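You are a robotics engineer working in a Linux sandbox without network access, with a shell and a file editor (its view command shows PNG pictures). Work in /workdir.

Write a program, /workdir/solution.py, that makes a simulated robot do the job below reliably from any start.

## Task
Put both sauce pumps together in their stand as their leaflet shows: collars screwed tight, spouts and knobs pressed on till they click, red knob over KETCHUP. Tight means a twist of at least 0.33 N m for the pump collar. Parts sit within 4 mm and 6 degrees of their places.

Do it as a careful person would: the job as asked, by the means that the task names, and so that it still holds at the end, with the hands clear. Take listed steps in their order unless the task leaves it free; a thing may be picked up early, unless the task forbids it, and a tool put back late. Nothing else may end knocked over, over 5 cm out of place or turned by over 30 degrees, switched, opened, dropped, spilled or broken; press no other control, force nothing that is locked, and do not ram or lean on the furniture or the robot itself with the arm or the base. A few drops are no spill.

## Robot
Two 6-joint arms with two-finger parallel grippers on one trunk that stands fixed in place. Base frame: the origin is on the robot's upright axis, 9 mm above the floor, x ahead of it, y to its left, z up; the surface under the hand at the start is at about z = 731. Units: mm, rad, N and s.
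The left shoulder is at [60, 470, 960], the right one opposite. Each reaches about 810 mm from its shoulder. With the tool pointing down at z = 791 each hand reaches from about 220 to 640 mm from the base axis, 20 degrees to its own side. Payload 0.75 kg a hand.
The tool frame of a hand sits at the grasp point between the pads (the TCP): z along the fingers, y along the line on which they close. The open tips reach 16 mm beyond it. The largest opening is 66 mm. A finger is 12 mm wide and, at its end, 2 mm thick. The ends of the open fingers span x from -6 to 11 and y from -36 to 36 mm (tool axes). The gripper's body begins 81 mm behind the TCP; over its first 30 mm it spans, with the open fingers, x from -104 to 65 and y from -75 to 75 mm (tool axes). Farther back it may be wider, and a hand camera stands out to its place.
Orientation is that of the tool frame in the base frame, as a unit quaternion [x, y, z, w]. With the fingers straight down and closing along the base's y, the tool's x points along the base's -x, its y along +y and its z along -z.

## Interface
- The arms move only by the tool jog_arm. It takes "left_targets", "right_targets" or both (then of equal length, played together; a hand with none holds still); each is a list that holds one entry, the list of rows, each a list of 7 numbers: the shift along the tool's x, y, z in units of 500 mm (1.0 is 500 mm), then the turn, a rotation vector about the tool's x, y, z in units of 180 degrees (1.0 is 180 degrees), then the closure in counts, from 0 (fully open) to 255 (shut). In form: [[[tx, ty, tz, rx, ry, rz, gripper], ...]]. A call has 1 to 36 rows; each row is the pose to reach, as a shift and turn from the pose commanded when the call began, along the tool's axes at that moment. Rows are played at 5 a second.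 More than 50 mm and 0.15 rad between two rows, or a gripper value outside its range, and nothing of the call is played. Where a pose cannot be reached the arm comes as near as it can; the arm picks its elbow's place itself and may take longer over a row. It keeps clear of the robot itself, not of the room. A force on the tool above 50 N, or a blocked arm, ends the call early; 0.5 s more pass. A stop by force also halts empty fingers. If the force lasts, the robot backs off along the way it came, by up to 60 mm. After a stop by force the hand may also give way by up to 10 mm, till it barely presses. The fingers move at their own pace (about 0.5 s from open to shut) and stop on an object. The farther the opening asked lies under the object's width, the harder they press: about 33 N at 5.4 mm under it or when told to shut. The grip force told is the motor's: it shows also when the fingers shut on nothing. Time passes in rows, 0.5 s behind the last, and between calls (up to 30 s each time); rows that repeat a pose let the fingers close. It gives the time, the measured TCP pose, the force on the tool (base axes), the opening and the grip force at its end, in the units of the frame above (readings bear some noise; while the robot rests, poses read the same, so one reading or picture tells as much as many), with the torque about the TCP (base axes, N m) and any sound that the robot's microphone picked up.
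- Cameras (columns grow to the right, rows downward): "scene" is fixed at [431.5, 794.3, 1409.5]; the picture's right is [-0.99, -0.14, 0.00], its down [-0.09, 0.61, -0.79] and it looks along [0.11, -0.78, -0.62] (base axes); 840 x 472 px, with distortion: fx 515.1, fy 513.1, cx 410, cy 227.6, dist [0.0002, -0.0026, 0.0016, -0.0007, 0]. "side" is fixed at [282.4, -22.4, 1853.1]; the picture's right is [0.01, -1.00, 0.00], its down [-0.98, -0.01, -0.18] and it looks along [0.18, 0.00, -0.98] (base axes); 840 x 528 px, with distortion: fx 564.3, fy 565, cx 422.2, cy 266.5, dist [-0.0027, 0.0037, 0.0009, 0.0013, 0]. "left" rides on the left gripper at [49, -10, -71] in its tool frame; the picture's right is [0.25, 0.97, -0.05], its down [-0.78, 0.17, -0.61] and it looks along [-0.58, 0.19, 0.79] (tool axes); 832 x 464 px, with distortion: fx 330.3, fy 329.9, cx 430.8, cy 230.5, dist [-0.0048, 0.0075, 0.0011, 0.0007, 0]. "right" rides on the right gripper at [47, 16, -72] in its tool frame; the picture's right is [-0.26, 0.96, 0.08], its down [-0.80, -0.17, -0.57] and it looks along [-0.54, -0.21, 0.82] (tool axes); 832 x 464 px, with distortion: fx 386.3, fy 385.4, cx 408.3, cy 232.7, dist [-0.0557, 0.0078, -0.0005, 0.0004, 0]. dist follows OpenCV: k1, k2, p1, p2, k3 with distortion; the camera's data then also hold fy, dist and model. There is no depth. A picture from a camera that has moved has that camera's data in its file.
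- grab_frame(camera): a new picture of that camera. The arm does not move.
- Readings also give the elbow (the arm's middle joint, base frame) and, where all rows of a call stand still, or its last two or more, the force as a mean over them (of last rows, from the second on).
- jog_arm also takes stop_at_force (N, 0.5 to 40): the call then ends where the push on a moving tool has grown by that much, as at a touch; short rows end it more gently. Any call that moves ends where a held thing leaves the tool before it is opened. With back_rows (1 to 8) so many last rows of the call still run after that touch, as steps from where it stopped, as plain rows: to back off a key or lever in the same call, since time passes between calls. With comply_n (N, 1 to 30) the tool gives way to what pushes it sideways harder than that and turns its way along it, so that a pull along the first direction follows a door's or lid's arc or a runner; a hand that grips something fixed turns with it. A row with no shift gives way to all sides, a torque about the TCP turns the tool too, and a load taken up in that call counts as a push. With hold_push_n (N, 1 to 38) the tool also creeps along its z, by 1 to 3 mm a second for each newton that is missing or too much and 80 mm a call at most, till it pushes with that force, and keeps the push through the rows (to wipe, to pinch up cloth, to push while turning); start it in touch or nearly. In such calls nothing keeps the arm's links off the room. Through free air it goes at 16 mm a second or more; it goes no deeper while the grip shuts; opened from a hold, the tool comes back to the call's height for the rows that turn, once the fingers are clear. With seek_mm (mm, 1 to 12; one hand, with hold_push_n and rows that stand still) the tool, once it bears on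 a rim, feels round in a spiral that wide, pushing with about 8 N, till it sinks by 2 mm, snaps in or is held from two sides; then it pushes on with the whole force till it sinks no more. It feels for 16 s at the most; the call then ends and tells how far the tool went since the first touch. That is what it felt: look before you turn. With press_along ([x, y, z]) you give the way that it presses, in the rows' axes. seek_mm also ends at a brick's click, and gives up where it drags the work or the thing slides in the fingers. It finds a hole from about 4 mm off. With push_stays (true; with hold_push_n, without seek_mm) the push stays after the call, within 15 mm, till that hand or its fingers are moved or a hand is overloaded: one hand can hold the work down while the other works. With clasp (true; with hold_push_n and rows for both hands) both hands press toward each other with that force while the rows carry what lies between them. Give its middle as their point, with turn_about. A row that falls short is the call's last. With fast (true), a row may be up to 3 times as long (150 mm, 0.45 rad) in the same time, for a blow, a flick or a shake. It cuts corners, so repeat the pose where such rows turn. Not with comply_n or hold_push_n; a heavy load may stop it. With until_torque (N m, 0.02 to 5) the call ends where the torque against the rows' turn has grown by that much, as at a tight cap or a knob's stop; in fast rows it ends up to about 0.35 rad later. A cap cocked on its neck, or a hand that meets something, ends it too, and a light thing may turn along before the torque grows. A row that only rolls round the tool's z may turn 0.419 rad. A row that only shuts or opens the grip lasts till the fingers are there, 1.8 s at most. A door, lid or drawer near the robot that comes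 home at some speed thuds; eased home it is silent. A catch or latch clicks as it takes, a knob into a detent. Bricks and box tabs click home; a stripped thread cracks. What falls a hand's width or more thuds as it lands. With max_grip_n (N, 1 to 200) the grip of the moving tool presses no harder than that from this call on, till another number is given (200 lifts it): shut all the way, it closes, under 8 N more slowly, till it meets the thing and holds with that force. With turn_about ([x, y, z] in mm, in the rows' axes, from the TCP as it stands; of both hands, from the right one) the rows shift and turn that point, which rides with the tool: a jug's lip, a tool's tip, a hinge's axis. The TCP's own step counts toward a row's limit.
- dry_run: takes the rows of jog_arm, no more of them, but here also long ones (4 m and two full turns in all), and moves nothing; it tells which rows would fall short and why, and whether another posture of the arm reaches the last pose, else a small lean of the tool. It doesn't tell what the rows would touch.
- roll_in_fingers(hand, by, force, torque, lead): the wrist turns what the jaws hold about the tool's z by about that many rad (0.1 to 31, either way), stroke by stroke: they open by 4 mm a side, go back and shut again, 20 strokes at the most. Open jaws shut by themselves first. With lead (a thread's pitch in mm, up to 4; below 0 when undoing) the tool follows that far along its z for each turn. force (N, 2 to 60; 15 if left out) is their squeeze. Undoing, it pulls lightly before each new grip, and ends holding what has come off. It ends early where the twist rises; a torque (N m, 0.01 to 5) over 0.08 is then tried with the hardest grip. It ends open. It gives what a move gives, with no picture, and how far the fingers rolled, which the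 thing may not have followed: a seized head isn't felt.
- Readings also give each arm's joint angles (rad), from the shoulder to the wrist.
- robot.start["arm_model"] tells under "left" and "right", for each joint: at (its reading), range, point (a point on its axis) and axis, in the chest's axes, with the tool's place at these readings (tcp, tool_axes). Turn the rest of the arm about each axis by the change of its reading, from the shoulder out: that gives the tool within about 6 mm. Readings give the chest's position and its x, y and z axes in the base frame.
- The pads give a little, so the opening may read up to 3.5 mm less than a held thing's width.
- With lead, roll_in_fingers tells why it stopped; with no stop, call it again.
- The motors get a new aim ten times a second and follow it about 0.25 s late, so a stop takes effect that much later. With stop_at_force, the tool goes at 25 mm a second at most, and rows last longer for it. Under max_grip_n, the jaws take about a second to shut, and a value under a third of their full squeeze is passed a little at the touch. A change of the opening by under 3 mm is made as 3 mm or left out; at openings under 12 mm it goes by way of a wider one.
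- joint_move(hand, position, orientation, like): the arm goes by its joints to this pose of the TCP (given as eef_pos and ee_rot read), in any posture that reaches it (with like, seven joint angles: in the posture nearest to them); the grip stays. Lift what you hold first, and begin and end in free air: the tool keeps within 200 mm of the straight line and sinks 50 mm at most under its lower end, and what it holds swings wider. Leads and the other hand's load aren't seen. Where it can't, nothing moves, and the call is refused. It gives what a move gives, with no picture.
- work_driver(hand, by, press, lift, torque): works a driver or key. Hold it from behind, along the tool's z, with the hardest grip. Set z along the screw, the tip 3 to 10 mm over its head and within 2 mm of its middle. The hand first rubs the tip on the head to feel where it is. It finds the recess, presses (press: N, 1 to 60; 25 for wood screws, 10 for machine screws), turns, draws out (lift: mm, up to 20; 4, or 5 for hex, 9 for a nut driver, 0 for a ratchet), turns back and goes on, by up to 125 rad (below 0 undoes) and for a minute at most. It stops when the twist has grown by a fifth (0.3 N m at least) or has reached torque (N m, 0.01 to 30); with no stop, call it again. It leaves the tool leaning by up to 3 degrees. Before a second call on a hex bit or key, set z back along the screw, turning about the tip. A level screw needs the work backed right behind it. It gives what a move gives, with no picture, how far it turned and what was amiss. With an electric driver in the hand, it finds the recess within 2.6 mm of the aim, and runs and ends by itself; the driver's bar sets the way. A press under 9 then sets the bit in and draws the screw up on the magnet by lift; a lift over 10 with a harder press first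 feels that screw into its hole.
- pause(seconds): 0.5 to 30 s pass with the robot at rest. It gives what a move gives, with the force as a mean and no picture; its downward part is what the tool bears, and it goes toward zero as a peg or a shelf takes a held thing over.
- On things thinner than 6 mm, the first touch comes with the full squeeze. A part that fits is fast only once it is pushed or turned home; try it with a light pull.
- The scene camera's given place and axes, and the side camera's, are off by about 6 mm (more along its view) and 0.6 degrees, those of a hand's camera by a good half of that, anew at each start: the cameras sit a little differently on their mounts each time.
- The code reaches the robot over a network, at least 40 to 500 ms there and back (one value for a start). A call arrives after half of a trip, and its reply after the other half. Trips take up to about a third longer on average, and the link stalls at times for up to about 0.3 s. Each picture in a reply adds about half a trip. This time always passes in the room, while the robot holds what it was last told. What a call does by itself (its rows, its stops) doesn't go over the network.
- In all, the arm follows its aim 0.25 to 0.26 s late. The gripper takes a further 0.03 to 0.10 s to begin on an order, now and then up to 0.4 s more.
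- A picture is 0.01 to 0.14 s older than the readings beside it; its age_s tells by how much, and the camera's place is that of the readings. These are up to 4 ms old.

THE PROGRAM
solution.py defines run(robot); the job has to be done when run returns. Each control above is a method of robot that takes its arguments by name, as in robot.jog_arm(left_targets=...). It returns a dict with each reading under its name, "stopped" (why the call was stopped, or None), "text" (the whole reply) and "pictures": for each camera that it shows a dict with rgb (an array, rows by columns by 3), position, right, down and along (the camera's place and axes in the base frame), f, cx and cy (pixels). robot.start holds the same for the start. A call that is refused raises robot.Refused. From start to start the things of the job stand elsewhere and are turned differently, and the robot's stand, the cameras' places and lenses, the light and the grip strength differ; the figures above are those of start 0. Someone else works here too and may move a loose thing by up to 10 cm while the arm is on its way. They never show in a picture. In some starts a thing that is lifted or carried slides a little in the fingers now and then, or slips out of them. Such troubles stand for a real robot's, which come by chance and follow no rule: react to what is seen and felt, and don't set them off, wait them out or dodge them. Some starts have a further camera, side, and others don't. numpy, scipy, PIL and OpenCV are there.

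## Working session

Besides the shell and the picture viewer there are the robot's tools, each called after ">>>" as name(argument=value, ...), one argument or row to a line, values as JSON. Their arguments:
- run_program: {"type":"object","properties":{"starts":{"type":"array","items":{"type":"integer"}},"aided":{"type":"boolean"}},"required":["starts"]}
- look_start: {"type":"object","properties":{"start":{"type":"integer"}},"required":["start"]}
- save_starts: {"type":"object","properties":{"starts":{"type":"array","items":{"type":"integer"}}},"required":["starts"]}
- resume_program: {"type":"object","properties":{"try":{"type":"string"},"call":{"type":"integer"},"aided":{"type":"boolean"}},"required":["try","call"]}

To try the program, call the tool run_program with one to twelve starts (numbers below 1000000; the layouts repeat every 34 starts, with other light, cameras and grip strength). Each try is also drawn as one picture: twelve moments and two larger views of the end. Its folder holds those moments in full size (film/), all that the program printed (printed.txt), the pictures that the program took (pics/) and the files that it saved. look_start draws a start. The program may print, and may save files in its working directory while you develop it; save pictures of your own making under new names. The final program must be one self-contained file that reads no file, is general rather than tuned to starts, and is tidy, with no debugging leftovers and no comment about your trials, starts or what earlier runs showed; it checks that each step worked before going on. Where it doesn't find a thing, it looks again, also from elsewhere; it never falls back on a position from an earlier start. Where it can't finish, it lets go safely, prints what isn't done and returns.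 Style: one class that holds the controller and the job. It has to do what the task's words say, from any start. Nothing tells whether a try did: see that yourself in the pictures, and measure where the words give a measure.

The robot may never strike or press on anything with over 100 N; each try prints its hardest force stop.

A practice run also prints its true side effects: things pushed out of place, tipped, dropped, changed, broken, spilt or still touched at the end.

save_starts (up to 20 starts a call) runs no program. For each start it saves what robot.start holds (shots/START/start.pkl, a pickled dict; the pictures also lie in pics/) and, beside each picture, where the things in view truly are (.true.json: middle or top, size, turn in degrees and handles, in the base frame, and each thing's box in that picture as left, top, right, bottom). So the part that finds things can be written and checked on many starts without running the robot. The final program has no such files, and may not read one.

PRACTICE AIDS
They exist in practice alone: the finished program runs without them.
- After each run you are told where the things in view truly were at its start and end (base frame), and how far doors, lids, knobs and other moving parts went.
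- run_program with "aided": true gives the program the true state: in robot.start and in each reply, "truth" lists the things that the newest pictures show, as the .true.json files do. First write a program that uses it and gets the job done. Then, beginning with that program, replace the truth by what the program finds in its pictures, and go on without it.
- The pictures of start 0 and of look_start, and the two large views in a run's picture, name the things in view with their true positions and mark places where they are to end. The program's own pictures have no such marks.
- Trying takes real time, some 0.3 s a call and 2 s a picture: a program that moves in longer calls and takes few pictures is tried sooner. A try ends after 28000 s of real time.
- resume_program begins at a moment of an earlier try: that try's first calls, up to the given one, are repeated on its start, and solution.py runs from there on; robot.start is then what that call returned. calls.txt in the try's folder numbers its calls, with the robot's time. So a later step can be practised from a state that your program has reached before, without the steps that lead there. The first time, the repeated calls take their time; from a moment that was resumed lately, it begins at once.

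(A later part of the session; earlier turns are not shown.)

```bash
cd /workdir && cat code/h_job.py code/z_end.py
```

```text
    # ---------------------------------------------------------------------------------------------- finding

    def find_stand(self, pictures):
        """Places the stand by the pictures, then each camera by the stand."""
        tops = []
        for picture in pictures.values():
            view, C = develop(self.net, picture), camera_pose(picture)
            rays = rays_through(view, *np.nonzero((view.labels == L.rim) | (view.labels == L.well))) @ C[:3, :3].T
            points = C[:3, 3] + rays * (830 - C[2, 3]) / rays[:, 2:]
            tops.append(points[self.random.random(len(rays)) < (norm(points - C[:3, 3]) / view.focal / 2) ** 2])
        tops = np.concatenate(tops)
        tops = tops[norm(tops[:, :2]) < 900]
        if len(tops) < 50:
            return False
        self.mat.T = pose(at=np.median(tops, 0) - 80 * Z)
        self.loosen(self.mat, (.03, .03, 5, 20, 20, 10))
        return any([self.take_in({name: pictures[name]}) for name in sorted(pictures, reverse=True)])

    def look_round(self, arm):
        """Takes views of a hand's side of the table."""
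        for x, y in ((-170, 70), (10, 190), (-160, 300), (-20, 380)):
            if self.watch(arm, apply(self.mat.T, (x, y * SIDE[arm.hand], 30)), rise=65, nearest=280):
                self.look(arm.hand)

    def survey(self):
        """Finds the stand and all the parts."""
        if not self.find_stand(self.pictures(*self.cameras)):
            for arm in self.arms:
                self.drive(arm, joint_line([self.angles(arm), self.angles(arm) - [0, .1, 0, 0, .1, 0]]))
            raise RuntimeError("the stand is not to be seen")
        for arm in self.arms:
            self.look_round(arm)
        for kind in sorted(KINDS.values(), key=lambda kind: -kind.shape.radius):
            for _ in kind.bays:
                self.find(self.add_part(kind, np.zeros(6)), self.views)
        self.ketchup = max((1, -1), key=lambda side: self.redness(self.stand, L.ketchup, side))
        self.surveyed = True
        return True

    def seek(self, part):
        """Looks for a part that is not where it was: first round that place, then all over the table."""
        place = self.pose_of(part)[:3, 3]
        arms, part.known, self.views = sorted(self.arms, key=lambda arm: norm(place - arm.shoulder)), False, []
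        self.look(*(name for name in self.cameras if name not in HANDS))
        if self.watch(arms[0], place, rise=65, nearest=300):
            self.look(arms[0].hand)
        for arm in arms + [None]:
            if self.find(part, self.views) > PLAIN or not arm:
                return
            self.look_round(arm)

    # --------------------------------------------------------------------------------------------- handling

    def approach(self, arm, part, holds, number):
        """Brings the fingers round a part for one of its grips, by what the hand's camera sees; gives the tool's pose."""
        kind, grip, opening = part.kind, self.grips_of(holds)[number], holds.openings[[number]]
        planned = self.holds(arm, part, self.pose_of(part)[None], grip[None], opening, 35)[1][0, 0]
        arm.opening, arm.release, arm.grasp = opening[0] * self.scale, opening, holds.widths[number] * self.scale
        self.make_room(arm, self.reach(arm, planned[None], np.zeros(6))[0])
        self.travel(arm, self.reach(arm, backed(planned, 45), np.zeros(6))[0])
        for back in (16, 0):
            if part.bay is None:
                self.lay(part, 1 + back / 8)
            else:
                self.stir(part)
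            part.known = self.inspect(part, arm.hand) or part.bay is not None
            tool = nearest_like(kind, self.pose_of(part), planned @ inverse(grip), self.scale) @ grip
            if not part.known or span(tool, planned, 50) > 9:
                raise RuntimeError(f"the {kind.name} has moved")
            free = np.isfinite(self.crowding(tool[None], opening, self.obstacles(part), lenient=True)[0])
            if not (free and self.close_in(arm, backed(tool, back), 1.3 + back / 12)):
                raise RuntimeError(f"the way to the {kind.name} is blocked")
        return tool

    def pick(self, arm, part, number):
        """Takes a part with one of its grips and lifts it."""
        tool = self.approach(arm, part, part.kind.holds, number)
        slip = gap(np.eye(4), inverse(self.pose_of(arm.tool)) @ tool) * [0, 1, 0, 1, 0, 1]
        self.open_to(arm, 0)
        arm.held, arm.tries, part.parent = part, 0, arm.tool
        part.T = nudged(np.eye(4), slip) @ inverse(self.grips_of(part.kind.holds)[number])
        self.loosen(part, (2, 5, 2, 1.5, .7, 1.5))
        self.check_grip(arm)
        self.glide(arm, shifted(tool, 35 * Z))
        self.check_held(arm, arm.hand)

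    def grips_well(self, arm):
        return max(arm.grasp - 5, .6) < arm.width < arm.grasp + 3

    def check_grip(self, arm):
        if not self.grips_well(arm):
            raise RuntimeError(f"the {arm.held.kind.name} is not in the grip")

    def check_held(self, arm, *cameras):
        self.check_grip(arm)
        if not self.inspect(arm.held, *cameras):
            raise RuntimeError(f"the {arm.held.kind.name} has slid in the grip")

    def withdraw(self, arm):
        """Opens the hand and draws it back."""
        arm.held, arm.squeeze = None, FULL_SQUEEZE
        self.open_to(arm, max(arm.release[0] * self.scale, arm.width + 6))
        self.glide(arm, backed(self.pose_of(arm.tool), 42))

    def carry(self, arm, places, height):
        """Takes the held part to so many mm over the best of some places; gives its pose there and the arm's postures."""
        part = arm.held
        costs, tools = self.holds(arm, part, places, inverse(part.T)[None], arm.release, height, lenient=True)
        if not np.isfinite(costs.min()):
            raise RuntimeError(f"the {part.kind.name} sits badly in the hand")
        tool = tools[costs.argmin(), 0]
        postures = self.reach(arm, shifted(tool, np.outer([height, height / 2, 0], Z)), np.zeros(6))[0]
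        self.make_room(arm, postures)
        self.travel(arm, postures[0])
        self.loosen(part, (1.5, 3, 1.5, 1, .7, 1), .7)
        self.check_grip(arm)
        return tool @ part.T, postures

    def set_down(self, arm, spots):
        """Lays the held part down on the best of some spots."""
        part, kind = arm.held, arm.held.kind
        spot = self.carry(arm, spots, 26)[0]
        if kind.name == "spout" and spot[2, 2] > .9:
            holder = self.landmarks[4 if self.in_frame(self.mat, spot)[1, 3] > 0 else 9]
            self.lower_in(arm, Record(kind=kind, bay=0, host=holder, T=self.in_frame(self.mat, spot)))
        else:
            self.inspect(part, arm.hand)
            self.close_in(arm, nearest_like(kind, spot, self.pose_of(part), self.scale) @ inverse(part.T), 2, 6)
        self.hang(part, self.mat, (3, 3, 3, 2, 2, 2))
        self.withdraw(arm)
        part.known = self.inspect(part, arm.hand)
        self.lay(part, 1)

    def recover(self):
        """After trouble, lets go of what the hands do not hold well and draws them out of tight places."""
        for arm in self.arms:
            part, here = arm.held, self.pose_of(arm.tool)
            if part and not self.grips_well(arm):
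                if arm.width > 1.2 and here[2, 3] > self.mat.T[2, 3] + 25 and self.inspect(part, arm.hand):
                    arm.grasp = arm.width
                else:
                    self.hang(part, self.mat, np.zeros(6))
                    part.T, part.known, arm.held = shifted(part.T, -part.T[2, 3] * Z), False, None
            if arm.opening == 0 and not arm.held:
                self.withdraw(arm)
                continue
            ways = np.array([shifted(here, by * Z) if arm.held else backed(here, by / 2) for by in range(0, 101, 20)])
            room = self.room(ways, self.load(arm), self.obstacles(), 8).min(0)
            if room.argmax():
                self.glide(arm, ways[room.argmax()])

    # ------------------------------------------------------------------------------------------- assembling

    def berth(self, kind, bay):
        """Where a kind of part belongs in a bay: the part that takes it, and its pose there."""
        return Record(kind=kind, bay=bay, host=self.seated.get((kind.host, bay), self.stand), T=pose(at=kind.seat * [1, bay, 1]))

    def over(self, berth, height=0):
        """The pose of a part on its way in, so many mm over its berth.

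        High up, a collar goes by the top of the plunger. The grate leans, to leave room for a finger at the stand's wall.
        """
        kind, aside = berth.kind, np.zeros(3)
        T = self.in_world(berth.host, shifted(berth.T, kind.mouth * Z))
        T = pose(aligning(T[:3, 2], self.mat.T[:3, 2]) @ T[:3, :3], T[:3, 3])
        if kind.name == "collar":
            top = self.in_world(self.seated["plunger", berth.bay], pose(at=73 * Z))
            aside = (inverse(T) @ top)[:3, 3] * [1, 1, 0] * np.interp(height, [24, 34], [0, 1])
        T = T @ pose(at=aside + (height - kind.mouth) * self.scale * Z)
        return T @ swung(np.eye(4), about(Y, -20 * DEG), -21.5 * self.scale * X) if kind.name == "grate" else T

    def stir(self, frame):
        """Allows for the play of a seated part and of those that it sits in."""
        while frame is not self.mat:
            rocking = .1 * (frame.parent is not self.mat)
            self.P[frame.slot, frame.slot] += np.diag(np.r_[np.array([rocking, rocking, .5]) * DEG, .5, .5, rocking] ** 2)
            frame = frame.parent

    def lower_in(self, arm, berth):
        """Lines the held part up over a berth and lowers it in; gives the cameras that watch it."""
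        part, kind = arm.held, berth.kind

        def tool_at(height):
            return nearest_like(kind, self.over(berth, height), planned @ part.T, self.scale) @ inverse(part.T)

        def miss(height):
            return gap(self.pose_of(part), tool_at(height) @ part.T)

        place, postures = self.carry(arm, self.over(berth, kind.drop)[None], kind.mouth - kind.drop + 14)
        planned, mouth = place @ inverse(part.T), self.over(berth, kind.mouth)[:3, 3]
        watched = norm(mouth - arm.other.shoulder) < 900 and self.watch(arm.other, mouth, postures, 30 if berth.bay else 55)
        cameras = [arm.hand, arm.other.hand] if watched else [arm.hand]
        self.stir(berth.host)
        self.check_held(arm, *cameras)
        for mouth in (kind.mouth - 23, 22.3) if kind.name == "collar" else (kind.mouth,):
            for _ in range(3):
                for _ in range(3):
                    self.close_in(arm, tool_at(mouth + 4), 1)
                    self.check_held(arm, *cameras)
                    if norm(miss(mouth + 4)[3:5]) < 1.2:
                        break
                entered = max(mouth - 7, kind.drop)
                self.glide(arm, tool_at(entered), 3)
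                if miss(entered)[5] < -3.5:
                    self.wiggle(arm, tool_at(entered))
                if miss(entered)[5] > -4.5:
                    break
                self.loosen(part, (2, 5, 2, 1.5, .7, 1.5), .5)
            else:
                raise RuntimeError(f"the {kind.name} does not go in")
        self.close_in(arm, tool_at(kind.drop), 2, 7)
        return cameras

    def insert(self, arm, berth):
        """Puts the held part in; a push fit is pressed just hard enough to stay."""
        part, kind = arm.held, berth.kind
        part.clicks = self.clicks
        cameras = self.lower_in(arm, berth)
        way, arm.held = gap(self.pose_of(part), self.over(berth, kind.drop))[3:], None
        self.seat(part, berth, shifted(berth.T, kind.drop * Z * (kind.proud > 3)))
        self.loosen(part, (1.5, 1.5, 2, 1, 1, 3))
        if kind.pushes:
            self.press(arm, shifted(self.pose_of(arm.tool), way), (7, 12, 17) if kind.name == "plunger" else (4, 8))
        self.withdraw(arm)
        self.check_seat(part, *cameras)

    def seat(self, part, berth, T):
        part.T, part.parent, part.bay, part.known, part.turned = T, berth.host, berth.bay, True, 0
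        self.seated[berth.kind.name, berth.bay] = part

    def pose_in(self, berth, part):
        """The pose of a part in the host of a berth, if it lies there; else None."""
        kind = berth.kind
        T, level = nearest_like(kind, self.in_frame(berth.host, self.pose_of(part)), berth.T), pose(at=min(kind.mouth, 2 * kind.shape.middle[2]) * Z)
        miss = gap(berth.T @ level, T @ level)
        self.robot.say("pose_in", kind.name, miss / ([DEG] * 3 + [1] * 3), part.fit)
        straight = norm(miss[:2]) < (12 if kind.proud > 3 else 4) * DEG and abs(miss[2]) < (20 if kind.proud > 3 else 6) * DEG
        return T if straight and norm(miss[3:5]) < 4.5 and -6 < miss[5] < kind.proud else None

    def check_seat(self, part, *cameras):
        """Makes sure that a part lies in its berth; what is hidden in the barrel must not show anywhere near."""
        kind, berth = part.kind, self.berth(part.kind, part.bay)
        self.stir(berth.host)
        shows = self.inspect(part, *cameras)
        if kind.name in ("ball", "spring"):
            astray = (self.find(part, self.views[-len(cameras):]) > PLAIN
                      and norm((self.pose_of(part) - self.over(berth, kind.mouth))[:3, 3]) < 150)
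            T = self.pose_in(berth, part) if astray else berth.T
        else:
            T = self.pose_in(berth, part) if shows or self.find(part, self.views[-len(cameras):]) else None
        if T is None:
            self.hang(part, self.mat, (2, 2, 2, 1, 1, 1))
            self.seated.pop((kind.name, part.bay)).bay = None
            raise RuntimeError(f"the {kind.name} is not in its place")
        part.T, part.parent, part.known = T, berth.host, True
        part.home = {"plunger": T[2, 3] - kind.seat[2] < 2, "collar": False}.get(kind.name, not kind.pushes or self.clicks > part.clicks)

    def press(self, arm, home, forces):
        """Pushes the tool down, harder and harder, until a click is heard or it has got to a pose."""
        def height():
            return (self.pose_of(arm.tool) - home)[2, 3]

        clicks = self.clicks
        for force in forces:
            if self.clicks == clicks and height() > 0:
                self.glide(arm, shifted(home, height() * Z), push=-force * Z)
        self.glide(arm, shifted(home, height() * Z), push=0 * Z)

    def push_home(self, part):
        """Presses a push fit that has been put in: a plunger down on its spring, the others until they click."""
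        kind, pushes = part.kind, part.kind.pushes
        costs = [self.holds(arm, part, self.pose_of(part)[None], self.grips_of(pushes), pushes.openings, 35)[0][0]
                 + pushes.costs for arm in self.arms]
        if not np.isfinite(np.min(costs)):
            raise RuntimeError(f"the {kind.name} cannot be reached")
        hand, number = np.unravel_index(np.argmin(costs), np.shape(costs))
        arm = self.arms[hand]
        tool = self.approach(arm, part, pushes, number)
        arm.opening = 0
        self.press(arm, shifted(tool, (kind.seat[2] - part.T[2, 3] - 8) * Z), (8, 16, 23, 29, 34, 38))
        self.withdraw(arm)
        self.loosen(part, (1.5, 1.5, 1, .7, .7, 3))
        self.check_seat(part, arm.hand)

    def widest_swing(self, collar):
        """The arm, the grip and the first and last azimuth of the widest swing round a collar's axis."""
        axis, found = pose(at=self.over(self.berth(collar.kind, collar.bay), 4)[:3, 3]), []
        for arm, (tips, *_) in itertools.product(self.arms, grips((0, 0, 15), 0, tilts=range(20, 91, 5), beyond=10, play=0)):
            grip = stretched(tips, self.scale) @ pose(at=-TIPS)
            azimuths = np.arctan2(*(axis[:3, 3] - arm.shoulder)[1::-1]) + np.arange(70, -71, -4) * DEG
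            tools = axis @ pose(about(Z, azimuths)) @ grip
            q, margin = self.reach(arm, tools, BENT)
            room = self.room(shifted(tools, -4 * Z), hand_balls(58 * self.scale), self.obstacles(collar), 9).min(0)
            ends = np.flatnonzero(np.diff(np.r_[False, (margin > .02) & (q[:, 4] > .2) & (room > 2), False]))
            found += [(b - a + q[a:b, 4].min(), Record(arm=arm, grip=grip, first=azimuths[a], last=azimuths[b - 1]))
                      for a, b in ends.reshape(-1, 2) if b - a > 4]
        if not found:
            raise RuntimeError("the collar cannot be reached")
        return max(found, key=lambda swing: swing[0])[1]

    def screw(self, collar):
        """Turns a collar down, stroke by stroke, until it is tight.

        It is run down with so light a grip that the fingers slide at the thread's end, before the stand would turn along.
        When a stroke meets resistance, the full grip turns it by small steps and the twist is read after each.
        """
        swing, pivot = self.widest_swing(collar), self.pose_of(collar)[:3, 3]
        arm = swing.arm

        def tool_at(azimuth):
            return pose(about(Z, azimuth), pivot) @ swing.grip

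        def sweep(start, end, squeeze=0):
            arm.opening, arm.squeeze = 0 if squeeze else 58 * self.scale, squeeze or FULL_SQUEEZE
            self.drive(arm, self.trace(arm, tool_at(start + (end - start) * eased(abs(end - start) / .115))),
                       -2 * Z if squeeze else None)
            self.robot.say("sweep", round((end - start) / DEG), squeeze, arm.moment[2], arm.force, arm.width, gap(tool_at(end), self.pose_of(arm.tool))[2:] / ([DEG] + [1] * 3))
            return arm.moment[2]

        def wrench(start):
            twists = []
            while len(twists) < (8 if max(twists, default=0) > .22 else 3) and max(twists, default=0) < VERY_TIGHT:
                twists.append(sweep(start, start - 2.5 * DEG, FULL_SQUEEZE))
                start -= 2.5 * DEG
            return start, max(twists) > TIGHT

        arm.opening, arm.release, first, last, tight = 58 * self.scale, np.array([58]), swing.first, swing.last, False
        middle = np.clip(np.arctan2(*(pivot - arm.shoulder)[1::-1]), last + 15 * DEG, first - 10 * DEG)
        self.make_room(arm, self.reach(arm, tool_at(np.linspace(first, last, 5)), BENT)[0])
        self.travel(arm, self.reach(arm, backed(tool_at(first), 30), BENT)[0])
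        self.look(arm.hand)
        pivot, azimuth, limit = self.pose_of(collar)[:3, 3], first, max(collar.turned + 2 * np.pi, 9 * np.pi)
        self.close_in(arm, tool_at(first), 1.3)
        while collar.turned < limit and not tight:
            if collar.turned + first - last > 4.5 * np.pi:
                first, last = min(first, middle + 36 * DEG), max(last, middle - 30 * DEG)
            if azimuth != first:
                sweep(azimuth, first)
            twist, azimuth, collar.turned = sweep(first, last, 12), last, collar.turned + first - last
            strain = twist + norm(gap(tool_at(last), self.pose_of(arm.tool))[3:5]) / 30
            self.stir(collar.parent)
            self.loosen(collar, (1, 1, 0, .5, .5, 1.2))
            self.look(arm.hand)
            pivot[2] = self.pose_of(collar)[2, 3]
            self.robot.say("collar", round(collar.turned / 2 / np.pi, 2), collar.T[:3, 3] - collar.kind.seat, self.pose_of(collar)[:3, 3] - pivot, collar.fit, "stand", self.stand.T[:2, 3], round(heading(self.stand.T) / DEG, 1))
            if collar.turned > 4.5 * np.pi and strain > .19 or collar.turned > 7 * np.pi:
                sweep(last, middle + 10 * DEG)
                azimuth, tight = wrench(middle + 10 * DEG)
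        self.withdraw(arm)
        self.loosen(self.stand, (0, 0, 2, 3, 3, 0), .5)
        self.loosen(collar, (1.5, 1.5, 0, .7, .7, 2))
        self.check_seat(collar, arm.hand)
        collar.home = tight and collar.T[2, 3] - collar.kind.seat[2] < 3

    def choose(self, berth):
        """The loose part for a berth: one that already lies on it, else the one on its side, or the knob in its colour."""
        def merit(part):
            if berth.kind.name == "knob":
                return (part.red if part.known else .3) * berth.bay * self.ketchup
            return part.known, norm((self.pose_of(part) - self.over(berth))[:2, 3]) < 50, part.T[1, 3] * berth.bay

        parts = [part for part in self.parts if part.kind is berth.kind and part.bay is None]
        for part in parts:
            if not part.known:
                self.seek(part)
        part = max(parts, key=merit)
        if not part.known:
            raise RuntimeError(f"the {berth.kind.name} is not to be seen")
        return part

    def fetch(self, berth):
        """Picks up the part for a berth, unless it turns out to lie there."""
        part, kind = self.choose(berth), berth.kind
        T, part.clicks = self.pose_in(berth, part), self.clicks
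        if T is not None:
            part.home = kind.proud < 3
            return self.seat(part, berth, T)
        part.picks += 1
        plan = self.plan(part, self.over(berth, kind.drop), 2 + 2 * part.picks)
        if not np.isfinite(plan.cost):
            part.known = False
            raise RuntimeError(f"the {kind.name} cannot be reached")
        plan.arm.spot = plan.spot
        return self.pick(plan.arm, part, plan.grip)

    def advance(self, berth):
        """One step toward having a part home in a berth, from the state that things are in; tells whether it is home."""
        kind, key = berth.kind, (berth.kind.name, berth.bay)
        part, place = self.seated.get(key), self.over(berth, kind.mouth)[:3, 3]
        arm = min(self.arms, key=lambda arm: (not arm.held, norm(place - arm.shoulder)))
        if arm.held:
            arm.tries += 1
            if arm.tries > 2:
                self.set_down(arm, self.spots(arm.held))
            elif arm.spot is None:
                self.insert(arm, berth)
            else:
                self.set_down(arm, arm.spot[None])
        elif not part:
            self.fetch(berth)
        elif kind.name == "collar":
            self.screw(part)
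        elif kind.pushes:
            self.push_home(part)
        elif self.watch(arm, place, rise=50):
            self.check_seat(part, arm.hand)
        return key in self.seated and self.seated[key].home

    def leave(self):
        """Lays down what the hands still hold and takes them clear."""
        for arm in self.arms:
            if arm.held:
                self.set_down(arm, self.spots(arm.held))
            self.park(arm)
        return True

    def persist(self, times, step, *arguments):
        """Repeats a step until it tells that it is done, clearing up after each trouble."""
        troubles = RuntimeError, ValueError, self.robot.Refused
        for _ in range(times):
            try:
                if step(*arguments):
                    return True
            except troubles as trouble:
                print("Trouble:", str(trouble)[:80])
                with contextlib.suppress(*troubles):
                    self.recover()
        return False

    def steps(self):
        """The kinds of part and their bays, in the leaflet's order."""
        return [(kind, bay) for kind in KINDS.values() for bay in sorted(kind.bays, key=lambda bay: bay * self.mat.T[1, 3])]

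    def put_in(self, kind, bay):
        return self.persist(20, self.advance, self.berth(kind, bay))

    def run(self):
        ready = self.persist(4, self.survey)
        left = list(itertools.dropwhile(lambda step: ready and self.put_in(*step), self.steps()))
        if ready and not self.persist(4, self.leave):
            print("The hands could not be taken clear.")
        print("Not done: " + ", ".join(kind.name for kind, _ in left) if left else "Both pumps are put together.")

def run(robot):
    PumpAssembly(robot).run()
```

```bash
cd /workdir && cat code/e_know.py
```

```text
# -------------------------------------------------------------------------------------------------- the job

FAINT, PLAIN = .2, .45
TIGHT, VERY_TIGHT = .42, .6
PASSING = (.2, .2, .2, .6, .6, .6)


class PumpAssembly:
    """Knows where things are, moves the arms and does the job.

    All that has a place is a frame in one tree: parts hang from the mat, from the part that they sit in or from a
    hand. One Kalman filter holds these frames, the common scale of the parts and the offsets of the joints.
    A step that goes wrong raises RuntimeError and is tried again from what is then seen.
    """

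    def __init__(self, robot):
        self.robot, self.net, self.random = robot, load_net(), np.random.default_rng(0)
        self.frames, self.parts, self.views, self.arms, self.cameras, self.seated = [], [], [], [], {}, {}
        self.offsets, self.clicks, self.surveyed = np.r_[-.03, np.zeros(12)], 0, False
        self.P = np.diag(np.r_[.04, np.tile([.6, .5, .6, 1.7, 1.7, 4], 2) * DEG] ** 2)
        self.mat = self.add_frame(None, np.eye(4), np.zeros(6), "mat")
        self.stand = self.add_part(STAND, (0, 0, .2, .7, .7, 0))
        self.landmarks = [self.mat] + [self.add_frame(self.mat, np.eye(4), (0, 0, 0, 1.5, 1.5, 0), f"holder{number}")
                                       for number in range(len(HOLDERS))]
        self.add_frame(self.mat, pose(about(Y, .52), (165, 0, 0)), shape="leaflets")
        for number, hand in enumerate(HANDS):
            self.arms.append(Record(hand=hand, shoulder=np.array([60., 470 * SIDE[hand], 960]), opening=WIDE_OPEN,
                                    slot=slice(1 + 6 * number, 7 + 6 * number), trim=np.zeros(6),
                                    parked=np.array([-.1 * SIDE[hand], -.45, 1.95, 0, 1.25, 0]), aim=None,
                                    in_step=False, held=None, squeeze=FULL_SQUEEZE, last_opening=WIDE_OPEN))
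        self.note(robot.start)
        for arm, other in zip(self.arms, self.arms[::-1]):
            arm.other, arm.last_seen = other, arm.reading
            arm.tool = self.add_frame(None, np.eye(4), PASSING, arm=arm)
            arm.fingers = [self.add_frame(arm.tool, np.eye(4), shape="finger") for _ in range(2)]
            arm.mount = inverse(arm.reading) @ camera_pose(robot.start["pictures"][arm.hand])
            self.cameras[arm.hand] = self.add_frame(arm.tool, arm.mount, (.35, .35, .35, 3, 3, 4))
        for name, picture in robot.start["pictures"].items():
            if name not in HANDS:
                self.cameras[name] = self.add_frame(None, camera_pose(picture), (.5, .5, .5, 7, 7, 7))

    # ------------------------------------------------------------------------------------- where things are

    @property
    def scale(self):
        return np.exp(self.offsets[0])

    def add_frame(self, parent, T, spread=None, shape=None, arm=None):
        frame = Record(parent=parent, T=T, shape=shape, arm=arm, slot=None, known=True, number=len(self.frames),
                       scales=shape not in (None, "finger"))
        self.frames.append(frame)
        if spread is not None:
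            frame.slot, self.P = slice(len(self.P), len(self.P) + 6), np.pad(self.P, (0, 6))
            self.loosen(frame, spread)
        return frame

    def add_part(self, kind, spread):
        part = self.add_frame(self.mat, np.eye(4), spread, kind.name)
        part.kind, part.known, part.bay, part.fit, part.home, part.picks = kind, kind is STAND, None, None, False, 0
        self.parts.append(part)
        return part

    def loosen(self, frame, spread, keep=0.):
        """Makes a frame as unsure as the spread (degrees, mm) says, keeping a share of what was known."""
        self.P[frame.slot] *= keep
        self.P[:, frame.slot] *= keep
        root = np.diag(np.multiply(spread, [DEG] * 3 + [1] * 3))
        if frame.scales and frame.parent and frame.parent.arm:
            root[3:, :3] = skew(TIPS / 2 - frame.T[:3, 3]) @ root[:3, :3]
        self.P[frame.slot, frame.slot] += root @ root.T * (1 - keep ** 2)

    def size(self, frame):
        return self.scale if frame and frame.scales else 1

    def angles(self, arm):
        return arm.q + self.offsets[arm.slot]

    def base_of(self, frame):
        if frame.parent:
            return self.pose_of(frame.parent)
        return links(frame.arm.shoulder, self.angles(frame.arm))[3] if frame.arm else np.eye(4)

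    def pose_of(self, frame):
        return self.base_of(frame) @ stretched(frame.T, self.size(frame.parent))

    def in_world(self, frame, T):
        return self.pose_of(frame) @ stretched(T, self.size(frame))

    def in_frame(self, frame, W):
        return stretched(inverse(self.pose_of(frame)) @ W, 1 / self.size(frame))

    def hang(self, part, parent, spread):
        part.T, part.parent = self.in_frame(parent, self.pose_of(part)), parent
        self.loosen(part, spread)

    def twists(self, frame):
        """How a frame turns and shifts, about the origin, with each of the filter's unknowns."""
        J, base = self.twists(frame.parent) if frame.parent else np.zeros((6, len(self.P))), self.base_of(frame)
        R, shift = base[:3, :3], base[:3, :3] @ frame.T[:3, 3] * self.size(frame.parent)
        if frame.arm:
            J[:, frame.arm.slot] = joint_twists(frame.arm.shoulder, self.angles(frame.arm))
        if frame.parent and frame.parent.scales:
            J[3:, 0] += shift
        if frame.slot:
            J[:, frame.slot] = np.block([[R, 0 * R], [skew(base[:3, 3] + shift) @ R, R * self.size(frame.parent)]])
        return J

    def belief(self):
        return self.offsets, [frame.T for frame in self.frames], self.P.copy()

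    def believe(self, belief, step=None):
        self.offsets, poses, self.P = belief[0], belief[1], belief[2].copy()
        for frame, T in zip(self.frames, poses):
            frame.T = nudged(T, step[frame.slot]) if frame.slot and step is not None else T
        if step is not None:
            self.offsets = self.offsets + step[:len(self.offsets)]

    # ---------------------------------------------------------------------------------------------- looking

    def in_sight(self, view):
        """The frames that a view may show, and their meshes and poses in its camera."""
        to_camera, frames, items = inverse(self.pose_of(view.camera)), [], []
        for frame in self.frames:
            if frame.shape and frame.known and (view.camera.slot or not frame.parent or not frame.parent.arm):
                shape, M = MESHES[frame.shape], scaled(to_camera @ self.pose_of(frame), self.size(frame))
                middle = apply(M, shape.middle)
                if (np.abs(middle[:2]) < middle[2] * view.centre * 1.1 / view.focal + 1.7 * shape.radius).all():
                    frames.append(frame)
                    items.append((shape, M))
        return frames, items

    def fit(self, views, wanted, shaken=False):
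        """Fits all that is unsure to the outlines of some frames; gives (points matched, points due) for each."""
        start, step, numbers = self.belief(), np.zeros(len(self.P)), {frame.number for frame in wanted}
        if shaken:
            step = self.random.multivariate_normal(step, self.P, check_valid="ignore", method="eigh")
            self.believe(start, step)
        for cooling in .55 ** np.arange(12):
            H, g, widest, tally = np.zeros_like(self.P), np.zeros_like(step), 0, np.zeros((len(self.frames), 2))
            for view in views:
                frames, items = self.in_sight(view)
                which = [k for k, frame in enumerate(frames) if frame.number in numbers
                         and (frame.shape != "finger" or frame.parent is view.camera.parent)]
                edge, C = outline(items, view.focal, 9, which), self.pose_of(view.camera)
                slope = np.c_[edge.normal, -(edge.normal * edge.P[:, :2]).sum(1) / edge.P[:, 2]] @ C[:3, :3].T
                zoom = view.focal / edge.P[:, 2]
                rows = np.c_[np.cross(apply(C, edge.P), slope), slope] * zoom[:, None]
                spread, moves, camera = np.zeros(len(rows)), {}, self.twists(view.camera)
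                for k in np.unique(edge.item):
                    A, own = self.twists(frames[k]) - camera, edge.item == k
                    A[3:, 0] -= C[:3, :3] @ items[k][1][:3, 3] * frames[k].scales
                    spread[own], moves[k] = np.sqrt(np.abs((rows[own] @ (A @ self.P @ A.T) * rows[own]).sum(1))), A
                spread, grain = np.minimum(spread, 25) * cooling, np.hypot(.6, .2 * zoom)
                offset, trust, hidden = edge_offsets(view, edge, 2.5 * spread + 4 * grain)
                weight = trust / (1 + (offset / (1.5 * grain + 1.2 * spread)) ** 2) ** 2 / (grain ** 2 + spread ** 2 / 10)
                for k, A in moves.items():
                    own = edge.item == k
                    terms = np.c_[rows[own], offset[own], grain[own]]
                    S = terms.T @ (terms * weight[own, None]) * 25 / (25 + own.sum())
                    S -= np.outer(S[7], S[7]) / (S[7, 7] + 6)
                    H, g = H + A.T @ S[:6, :6] @ A, g + A.T @ S[:6, 6]
                    due = own & ~hidden
                    tally[frames[k].number] += (due & (trust > 0) & (np.abs(offset) < 2 * grain)).sum(), due.sum()
                    widest = max(widest, np.median(spread[own] / grain[own]))
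            P = np.linalg.solve(np.eye(len(H)) + self.P @ H, self.P)
            step = P @ (g + H @ step)
            self.believe(start, step)
            if widest < .6 and cooling < 1:
                break
        self.P = (P + P.T) / 2
        return tally

    def take_in(self, pictures):
        """Corrects what is known by new pictures, and notes which parts do not show where they should."""
        views = [develop(self.net, picture) for picture in pictures.values()]
        for view, name in zip(views, pictures):
            view.camera = self.cameras[name]
        wanted, fingers = self.landmarks + self.parts, []
        for arm in self.arms:
            if arm.hand in pictures:
                self.note_pose(arm, camera_pose(pictures[arm.hand]) @ inverse(arm.mount), arm.q)
            keep, arm.last_seen = np.exp(-span(arm.last_seen, arm.reading) / 150), arm.reading
            arm.tool.T = nudged(np.eye(4), gap(np.eye(4), arm.tool.T) * keep)
            self.loosen(arm.tool, PASSING, keep)
            for finger, side in zip(arm.fingers, (np.eye(4), MIRROR)):
                finger.T = side @ pose(at=Y * arm.width / 2)
            fingers += arm.fingers * (not self.surveyed)
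        start, tries = self.belief(), []
        while len(tries) < (2 if self.surveyed else 12) and not any(found.quality > .62 for found in tries):
            matched, due = self.fit(views, wanted + fingers, bool(tries)).T
            quality = sum(matched[frame.number] for frame in wanted) / (sum(due[frame.number] for frame in wanted) + 10)
            tries.append(Record(quality=quality, belief=self.belief(), matched=matched, due=due))
            self.believe(start)
        best = max(tries, key=lambda found: found.quality)
        for part in self.parts:
            part.fit = best.matched[part.number] / best.due[part.number] if best.due[part.number] >= 20 else None
        amiss = [part.number for part in self.parts if part.fit is not None and part.fit < .3]
        if amiss and self.surveyed:
            self.fit(views, [frame for frame in wanted if frame.number not in amiss])
        elif best.quality > .4 or self.surveyed:
            self.believe(best.belief)
        else:
            return 0
        for view in views:
            view.camera = Record(parent=self.mat, T=self.in_frame(self.mat, self.pose_of(view.camera)), slot=None,
                                 arm=None)
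        self.views = self.views[-11:] + views
        return best.quality

    def pictures(self, *cameras):
        return {name: self.listen(self.robot.grab_frame(camera=name))["pictures"][name] for name in cameras}

    def look(self, *cameras):
        """Takes pictures in; a loose part that does not show at its place is followed if it plainly shows nearby."""
        self.take_in(self.pictures(*cameras))
        for part in self.parts * self.surveyed:
            if part.parent is self.mat and part.bay is None and part.fit is not None and part.fit < FAINT:
                was = part.T
                if not (self.find(part, self.views[-len(cameras):]) > PLAIN and norm((part.T - was)[:3, 3]) < 150):
                    part.T, part.known, part.fit = was, True, 0
                    self.lay(part, 1.5)

    def inspect(self, part, *cameras):
        """Looks at a part and tells whether it may be there; where it shows badly, poses farther off are tried."""
        self.look(*cameras)
        if part.fit is not None and part.fit < PLAIN:
            tries = [(part.fit, self.belief())]
            self.loosen(part, (4, 12, 4, 5, 1.5, 5) if part.parent.arm else (5, 5, 8, 4, 4, 4))
            start = self.belief()
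            for number in range(5):
                matched, due = self.fit(self.views[-len(cameras):], [part], number > 0)[part.number]
                if matched > max(PLAIN, part.fit + .15) * (due + 5):
                    tries.append((matched / (due + 5), self.belief()))
                self.believe(start)
            part.fit, best = max(tries, key=lambda found: found[0])
            self.believe(best)
        return part.fit is None or part.fit > FAINT

    def ground(self, points, margin=0):
        """The height of the mat or the table under points of the mat's frame."""
        return np.where((np.abs(points[..., :2] + (19.9, 0)) + margin < (159.9, 410.2)).all(-1), 0, TABLE_Z)

    def guesses(self, kind, views):
        """Place by place, likely poses (in the mat's frame) of a kind of part among the pixels that no known part explains."""
        worth, sights, open_views = np.full(256, .3 if kind is STAND else -.15), [np.zeros((0, 7))], []
        worth[[L.room, L.mat]], worth[[L.robot, BEYOND]], worth[np.isin(ALIKE, ALIKE[kind.labels])] = -1, 0, .6
        for view in views:
            rows, columns = np.nonzero(worth[view.labels] > .5)
            rays, labels, C = rays_through(view, rows, columns), view.labels.copy(), view.camera.T
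            landing = apply(C, rays * -C[2, 3] / np.minimum(rays @ C[2, :3], -.01)[:, None])
            taken = np.zeros_like(labels)
            taken[rows, columns] = cast([item for item in self.in_sight(view)[1] if worth[item[0].labels].max() > .5], rays)[1]
            taken = cv2.dilate(taken, np.ones((9, 9)))[rows, columns] > 0
            taken |= (np.abs(landing[:, :2] + (70, 0)) > (320, 620)).any(1)
            labels[rows[taken], columns[taken]] = BEYOND
            open_views.append(Record(**{**vars(view), "labels": labels}))
            sights.append(np.c_[0 * rays + C[:3, 3], rays @ C[:3, :3].T, labels[rows, columns]][~taken])
        sights = np.concatenate(sights)
        if len(sights) < 12:
            return

        def score(poses):
            total = 0
            for view in open_views:
                M = inverse(view.camera.T) @ poses
                points = apply(M, kind.dots)
                found = labels_at(view, points[..., :2] / np.maximum(points[..., 2:], 1))
                front = inverse(M)[..., :3, 3] @ kind.shape.N[kind.faces].T > kind.shape.D[kind.faces]
                named = front & (found == kind.shape.labels[kind.faces])
                total = total + worth[found].mean(-1) + .6 * named.sum(-1) / (front.sum(-1) + 1)
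            return total

        def climb(poses):
            for size in .6 ** np.arange(7):
                steps = self.random.normal(0, size, (len(poses), 24, 6)) * (np.arange(24) > 0)[:, None]
                tries = nudged(poses[:, None] @ middle, steps * [.07, .07, .2, wide, wide, 2.5]) @ inverse(middle)
                scores = score(tries)
                poses, scores = tries[np.arange(len(poses)), scores.argmax(1)], scores.max(1)
                best = np.argsort(-scores)[:int(6 + 14 * size)]
                poses, scores = poses[best], scores[best]
            return poses, scores

        count, wide, middle = 1500, 1 + kind.shape.radius / 9, pose(at=kind.dots.mean(0))
        origin, ray, label = np.split(self.random.choice(sights, count), [3, 6], axis=1)
        poses = pose(about(Z, self.random.uniform(0, 2 * np.pi, count))) @ self.random.choice(kind.rests, count)
        dot = kind.dots[(self.random.random((count, len(kind.dots))) + (kind.shape.labels[kind.faces] == label)).argmax(1)]
        dot = (poses @ pose(at=dot))[:, :3, 3]
        fall = np.minimum(ray[:, 2:], -.02)
        level = np.where(np.arange(count) % 4, self.ground(origin + ray * (dot - origin)[:, 2:] / fall),
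                         self.random.uniform(0, 125, count))
        poses = shifted(poses, origin + ray * (level[:, None] + (dot - origin)[:, 2:]) / fall - dot)
        poses = poses[np.argsort(-score(poses) + .2 * (level > 0))]
        turned = np.array([pose(about(Z, azimuth * DEG)) @ rest for rest in kind.rests for azimuth in range(
            0, 360 // kind.turns if abs(rest[2, 2]) > .99 else 360, 30)])
        for _ in range(4):
            best = climb(poses[:12])[0][0]
            lowest = apply(best, kind.shape.V)[:, 2].min()
            near, scores = climb(np.r_[shifted(turned, ((best - turned) @ middle)[:, :3, 3] * [1, 1, 0] + lowest * Z), best[None]])
            found = []
            for T in near[scores > max(.8 * scores[0], .3)]:
                if len(found) < 5 and all(span(T @ middle, nearest_like(kind, other, T) @ middle, 25) > 8 for other in found):
                    found.append(T)
            yield found
            poses = poses[np.argsort(norm(((poses - best) @ middle)[:, :2, 3]) < 50, kind="stable")]

    def find(self, part, views):
        """Seeks a part in some views; tells how well it fits there."""
        self.hang(part, self.mat, np.zeros(6))
        former, part.known, tries = [part.T] if part.known else [], False, [(0, part.T)]
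        for poses in itertools.chain([former], self.guesses(part.kind, views)):
            for part.T in poses:
                for _ in range(2):
                    part.known = True
                    self.loosen(part, (5, 5, 6, 3, 3, 2.5))
                    matched, due = self.fit(views, [part])[part.number]
                    tries += [(matched / (due + 15), part.T)] * int(matched > .3 * (due + 15))
                    if not .15 < matched / (due + 15) < .65:
                        break
            part.known = False
            if max(found[0] for found in tries) > .5:
                break
        part.fit, part.T = max(tries, key=lambda found: found[0])
        part.known = bool(part.fit > 0)
        self.lay(part, 1.5)
        if part.known and part.kind.name == "knob":
            part.red = self.redness(part, L.knob)
        return part.fit

    def lay(self, part, slack):
        """Takes a loose part not to sink into the ground, and to rest flat on it if it nearly does."""
        kind, points = part.kind, apply(part.T, part.kind.shape.V)
        part.T = shifted(part.T, (self.ground(points, 6) - points[:, 2]).max(initial=0) * Z)
        middle = apply(part.T, kind.shape.middle)
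        if kind.name == "ball":
            part.T = pose(at=middle - kind.shape.middle)
            return self.loosen(part, (0, 0, 0, slack, slack, 1))
        if kind.turns == ROUND:
            part.T = part.T @ pose(about(Z, np.arctan2(part.T[2, 1], part.T[2, 0])))
        flat = swung(part.T, aligning(part.T[:3, 2], Z * np.sign(part.T[2, 2] + 1e-9)), middle)
        air = apply(flat, kind.shape.V)[:, 2].min() - self.ground(middle)
        if span(flat, part.T, max(kind.shape.radius, 40)) < 3.5 and abs(air) < 3 and kind.name != "spout":
            part.T = shifted(flat, -air * Z)
            return self.loosen(part, (.3, .3, slack, slack, slack, .4))
        return self.loosen(part, (2.5, 2.5, 1.5 * slack, slack, slack, 1))

    def redness(self, frame, label, side=0):
        """How red the pixels with a label are on a frame, or on its one side."""
        colours = [np.zeros((0, 3))]
        for view in self.views:
            rows, columns = np.nonzero(view.labels == label)
            rays, M = rays_through(view, rows, columns), inverse(self.in_frame(frame, self.pose_of(view.camera)))
            depth, _, owner = cast([(MESHES[frame.shape], M)], rays)
            colours.append(view.rgb[rows, columns][(owner == 0) & (apply(inverse(M), rays * depth[:, None])[:, 1] * side >= 0)])
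        red, green, _ = np.concatenate(colours).T
        return np.median((red - green) / (red + green + 1)) if len(red) else 0
```

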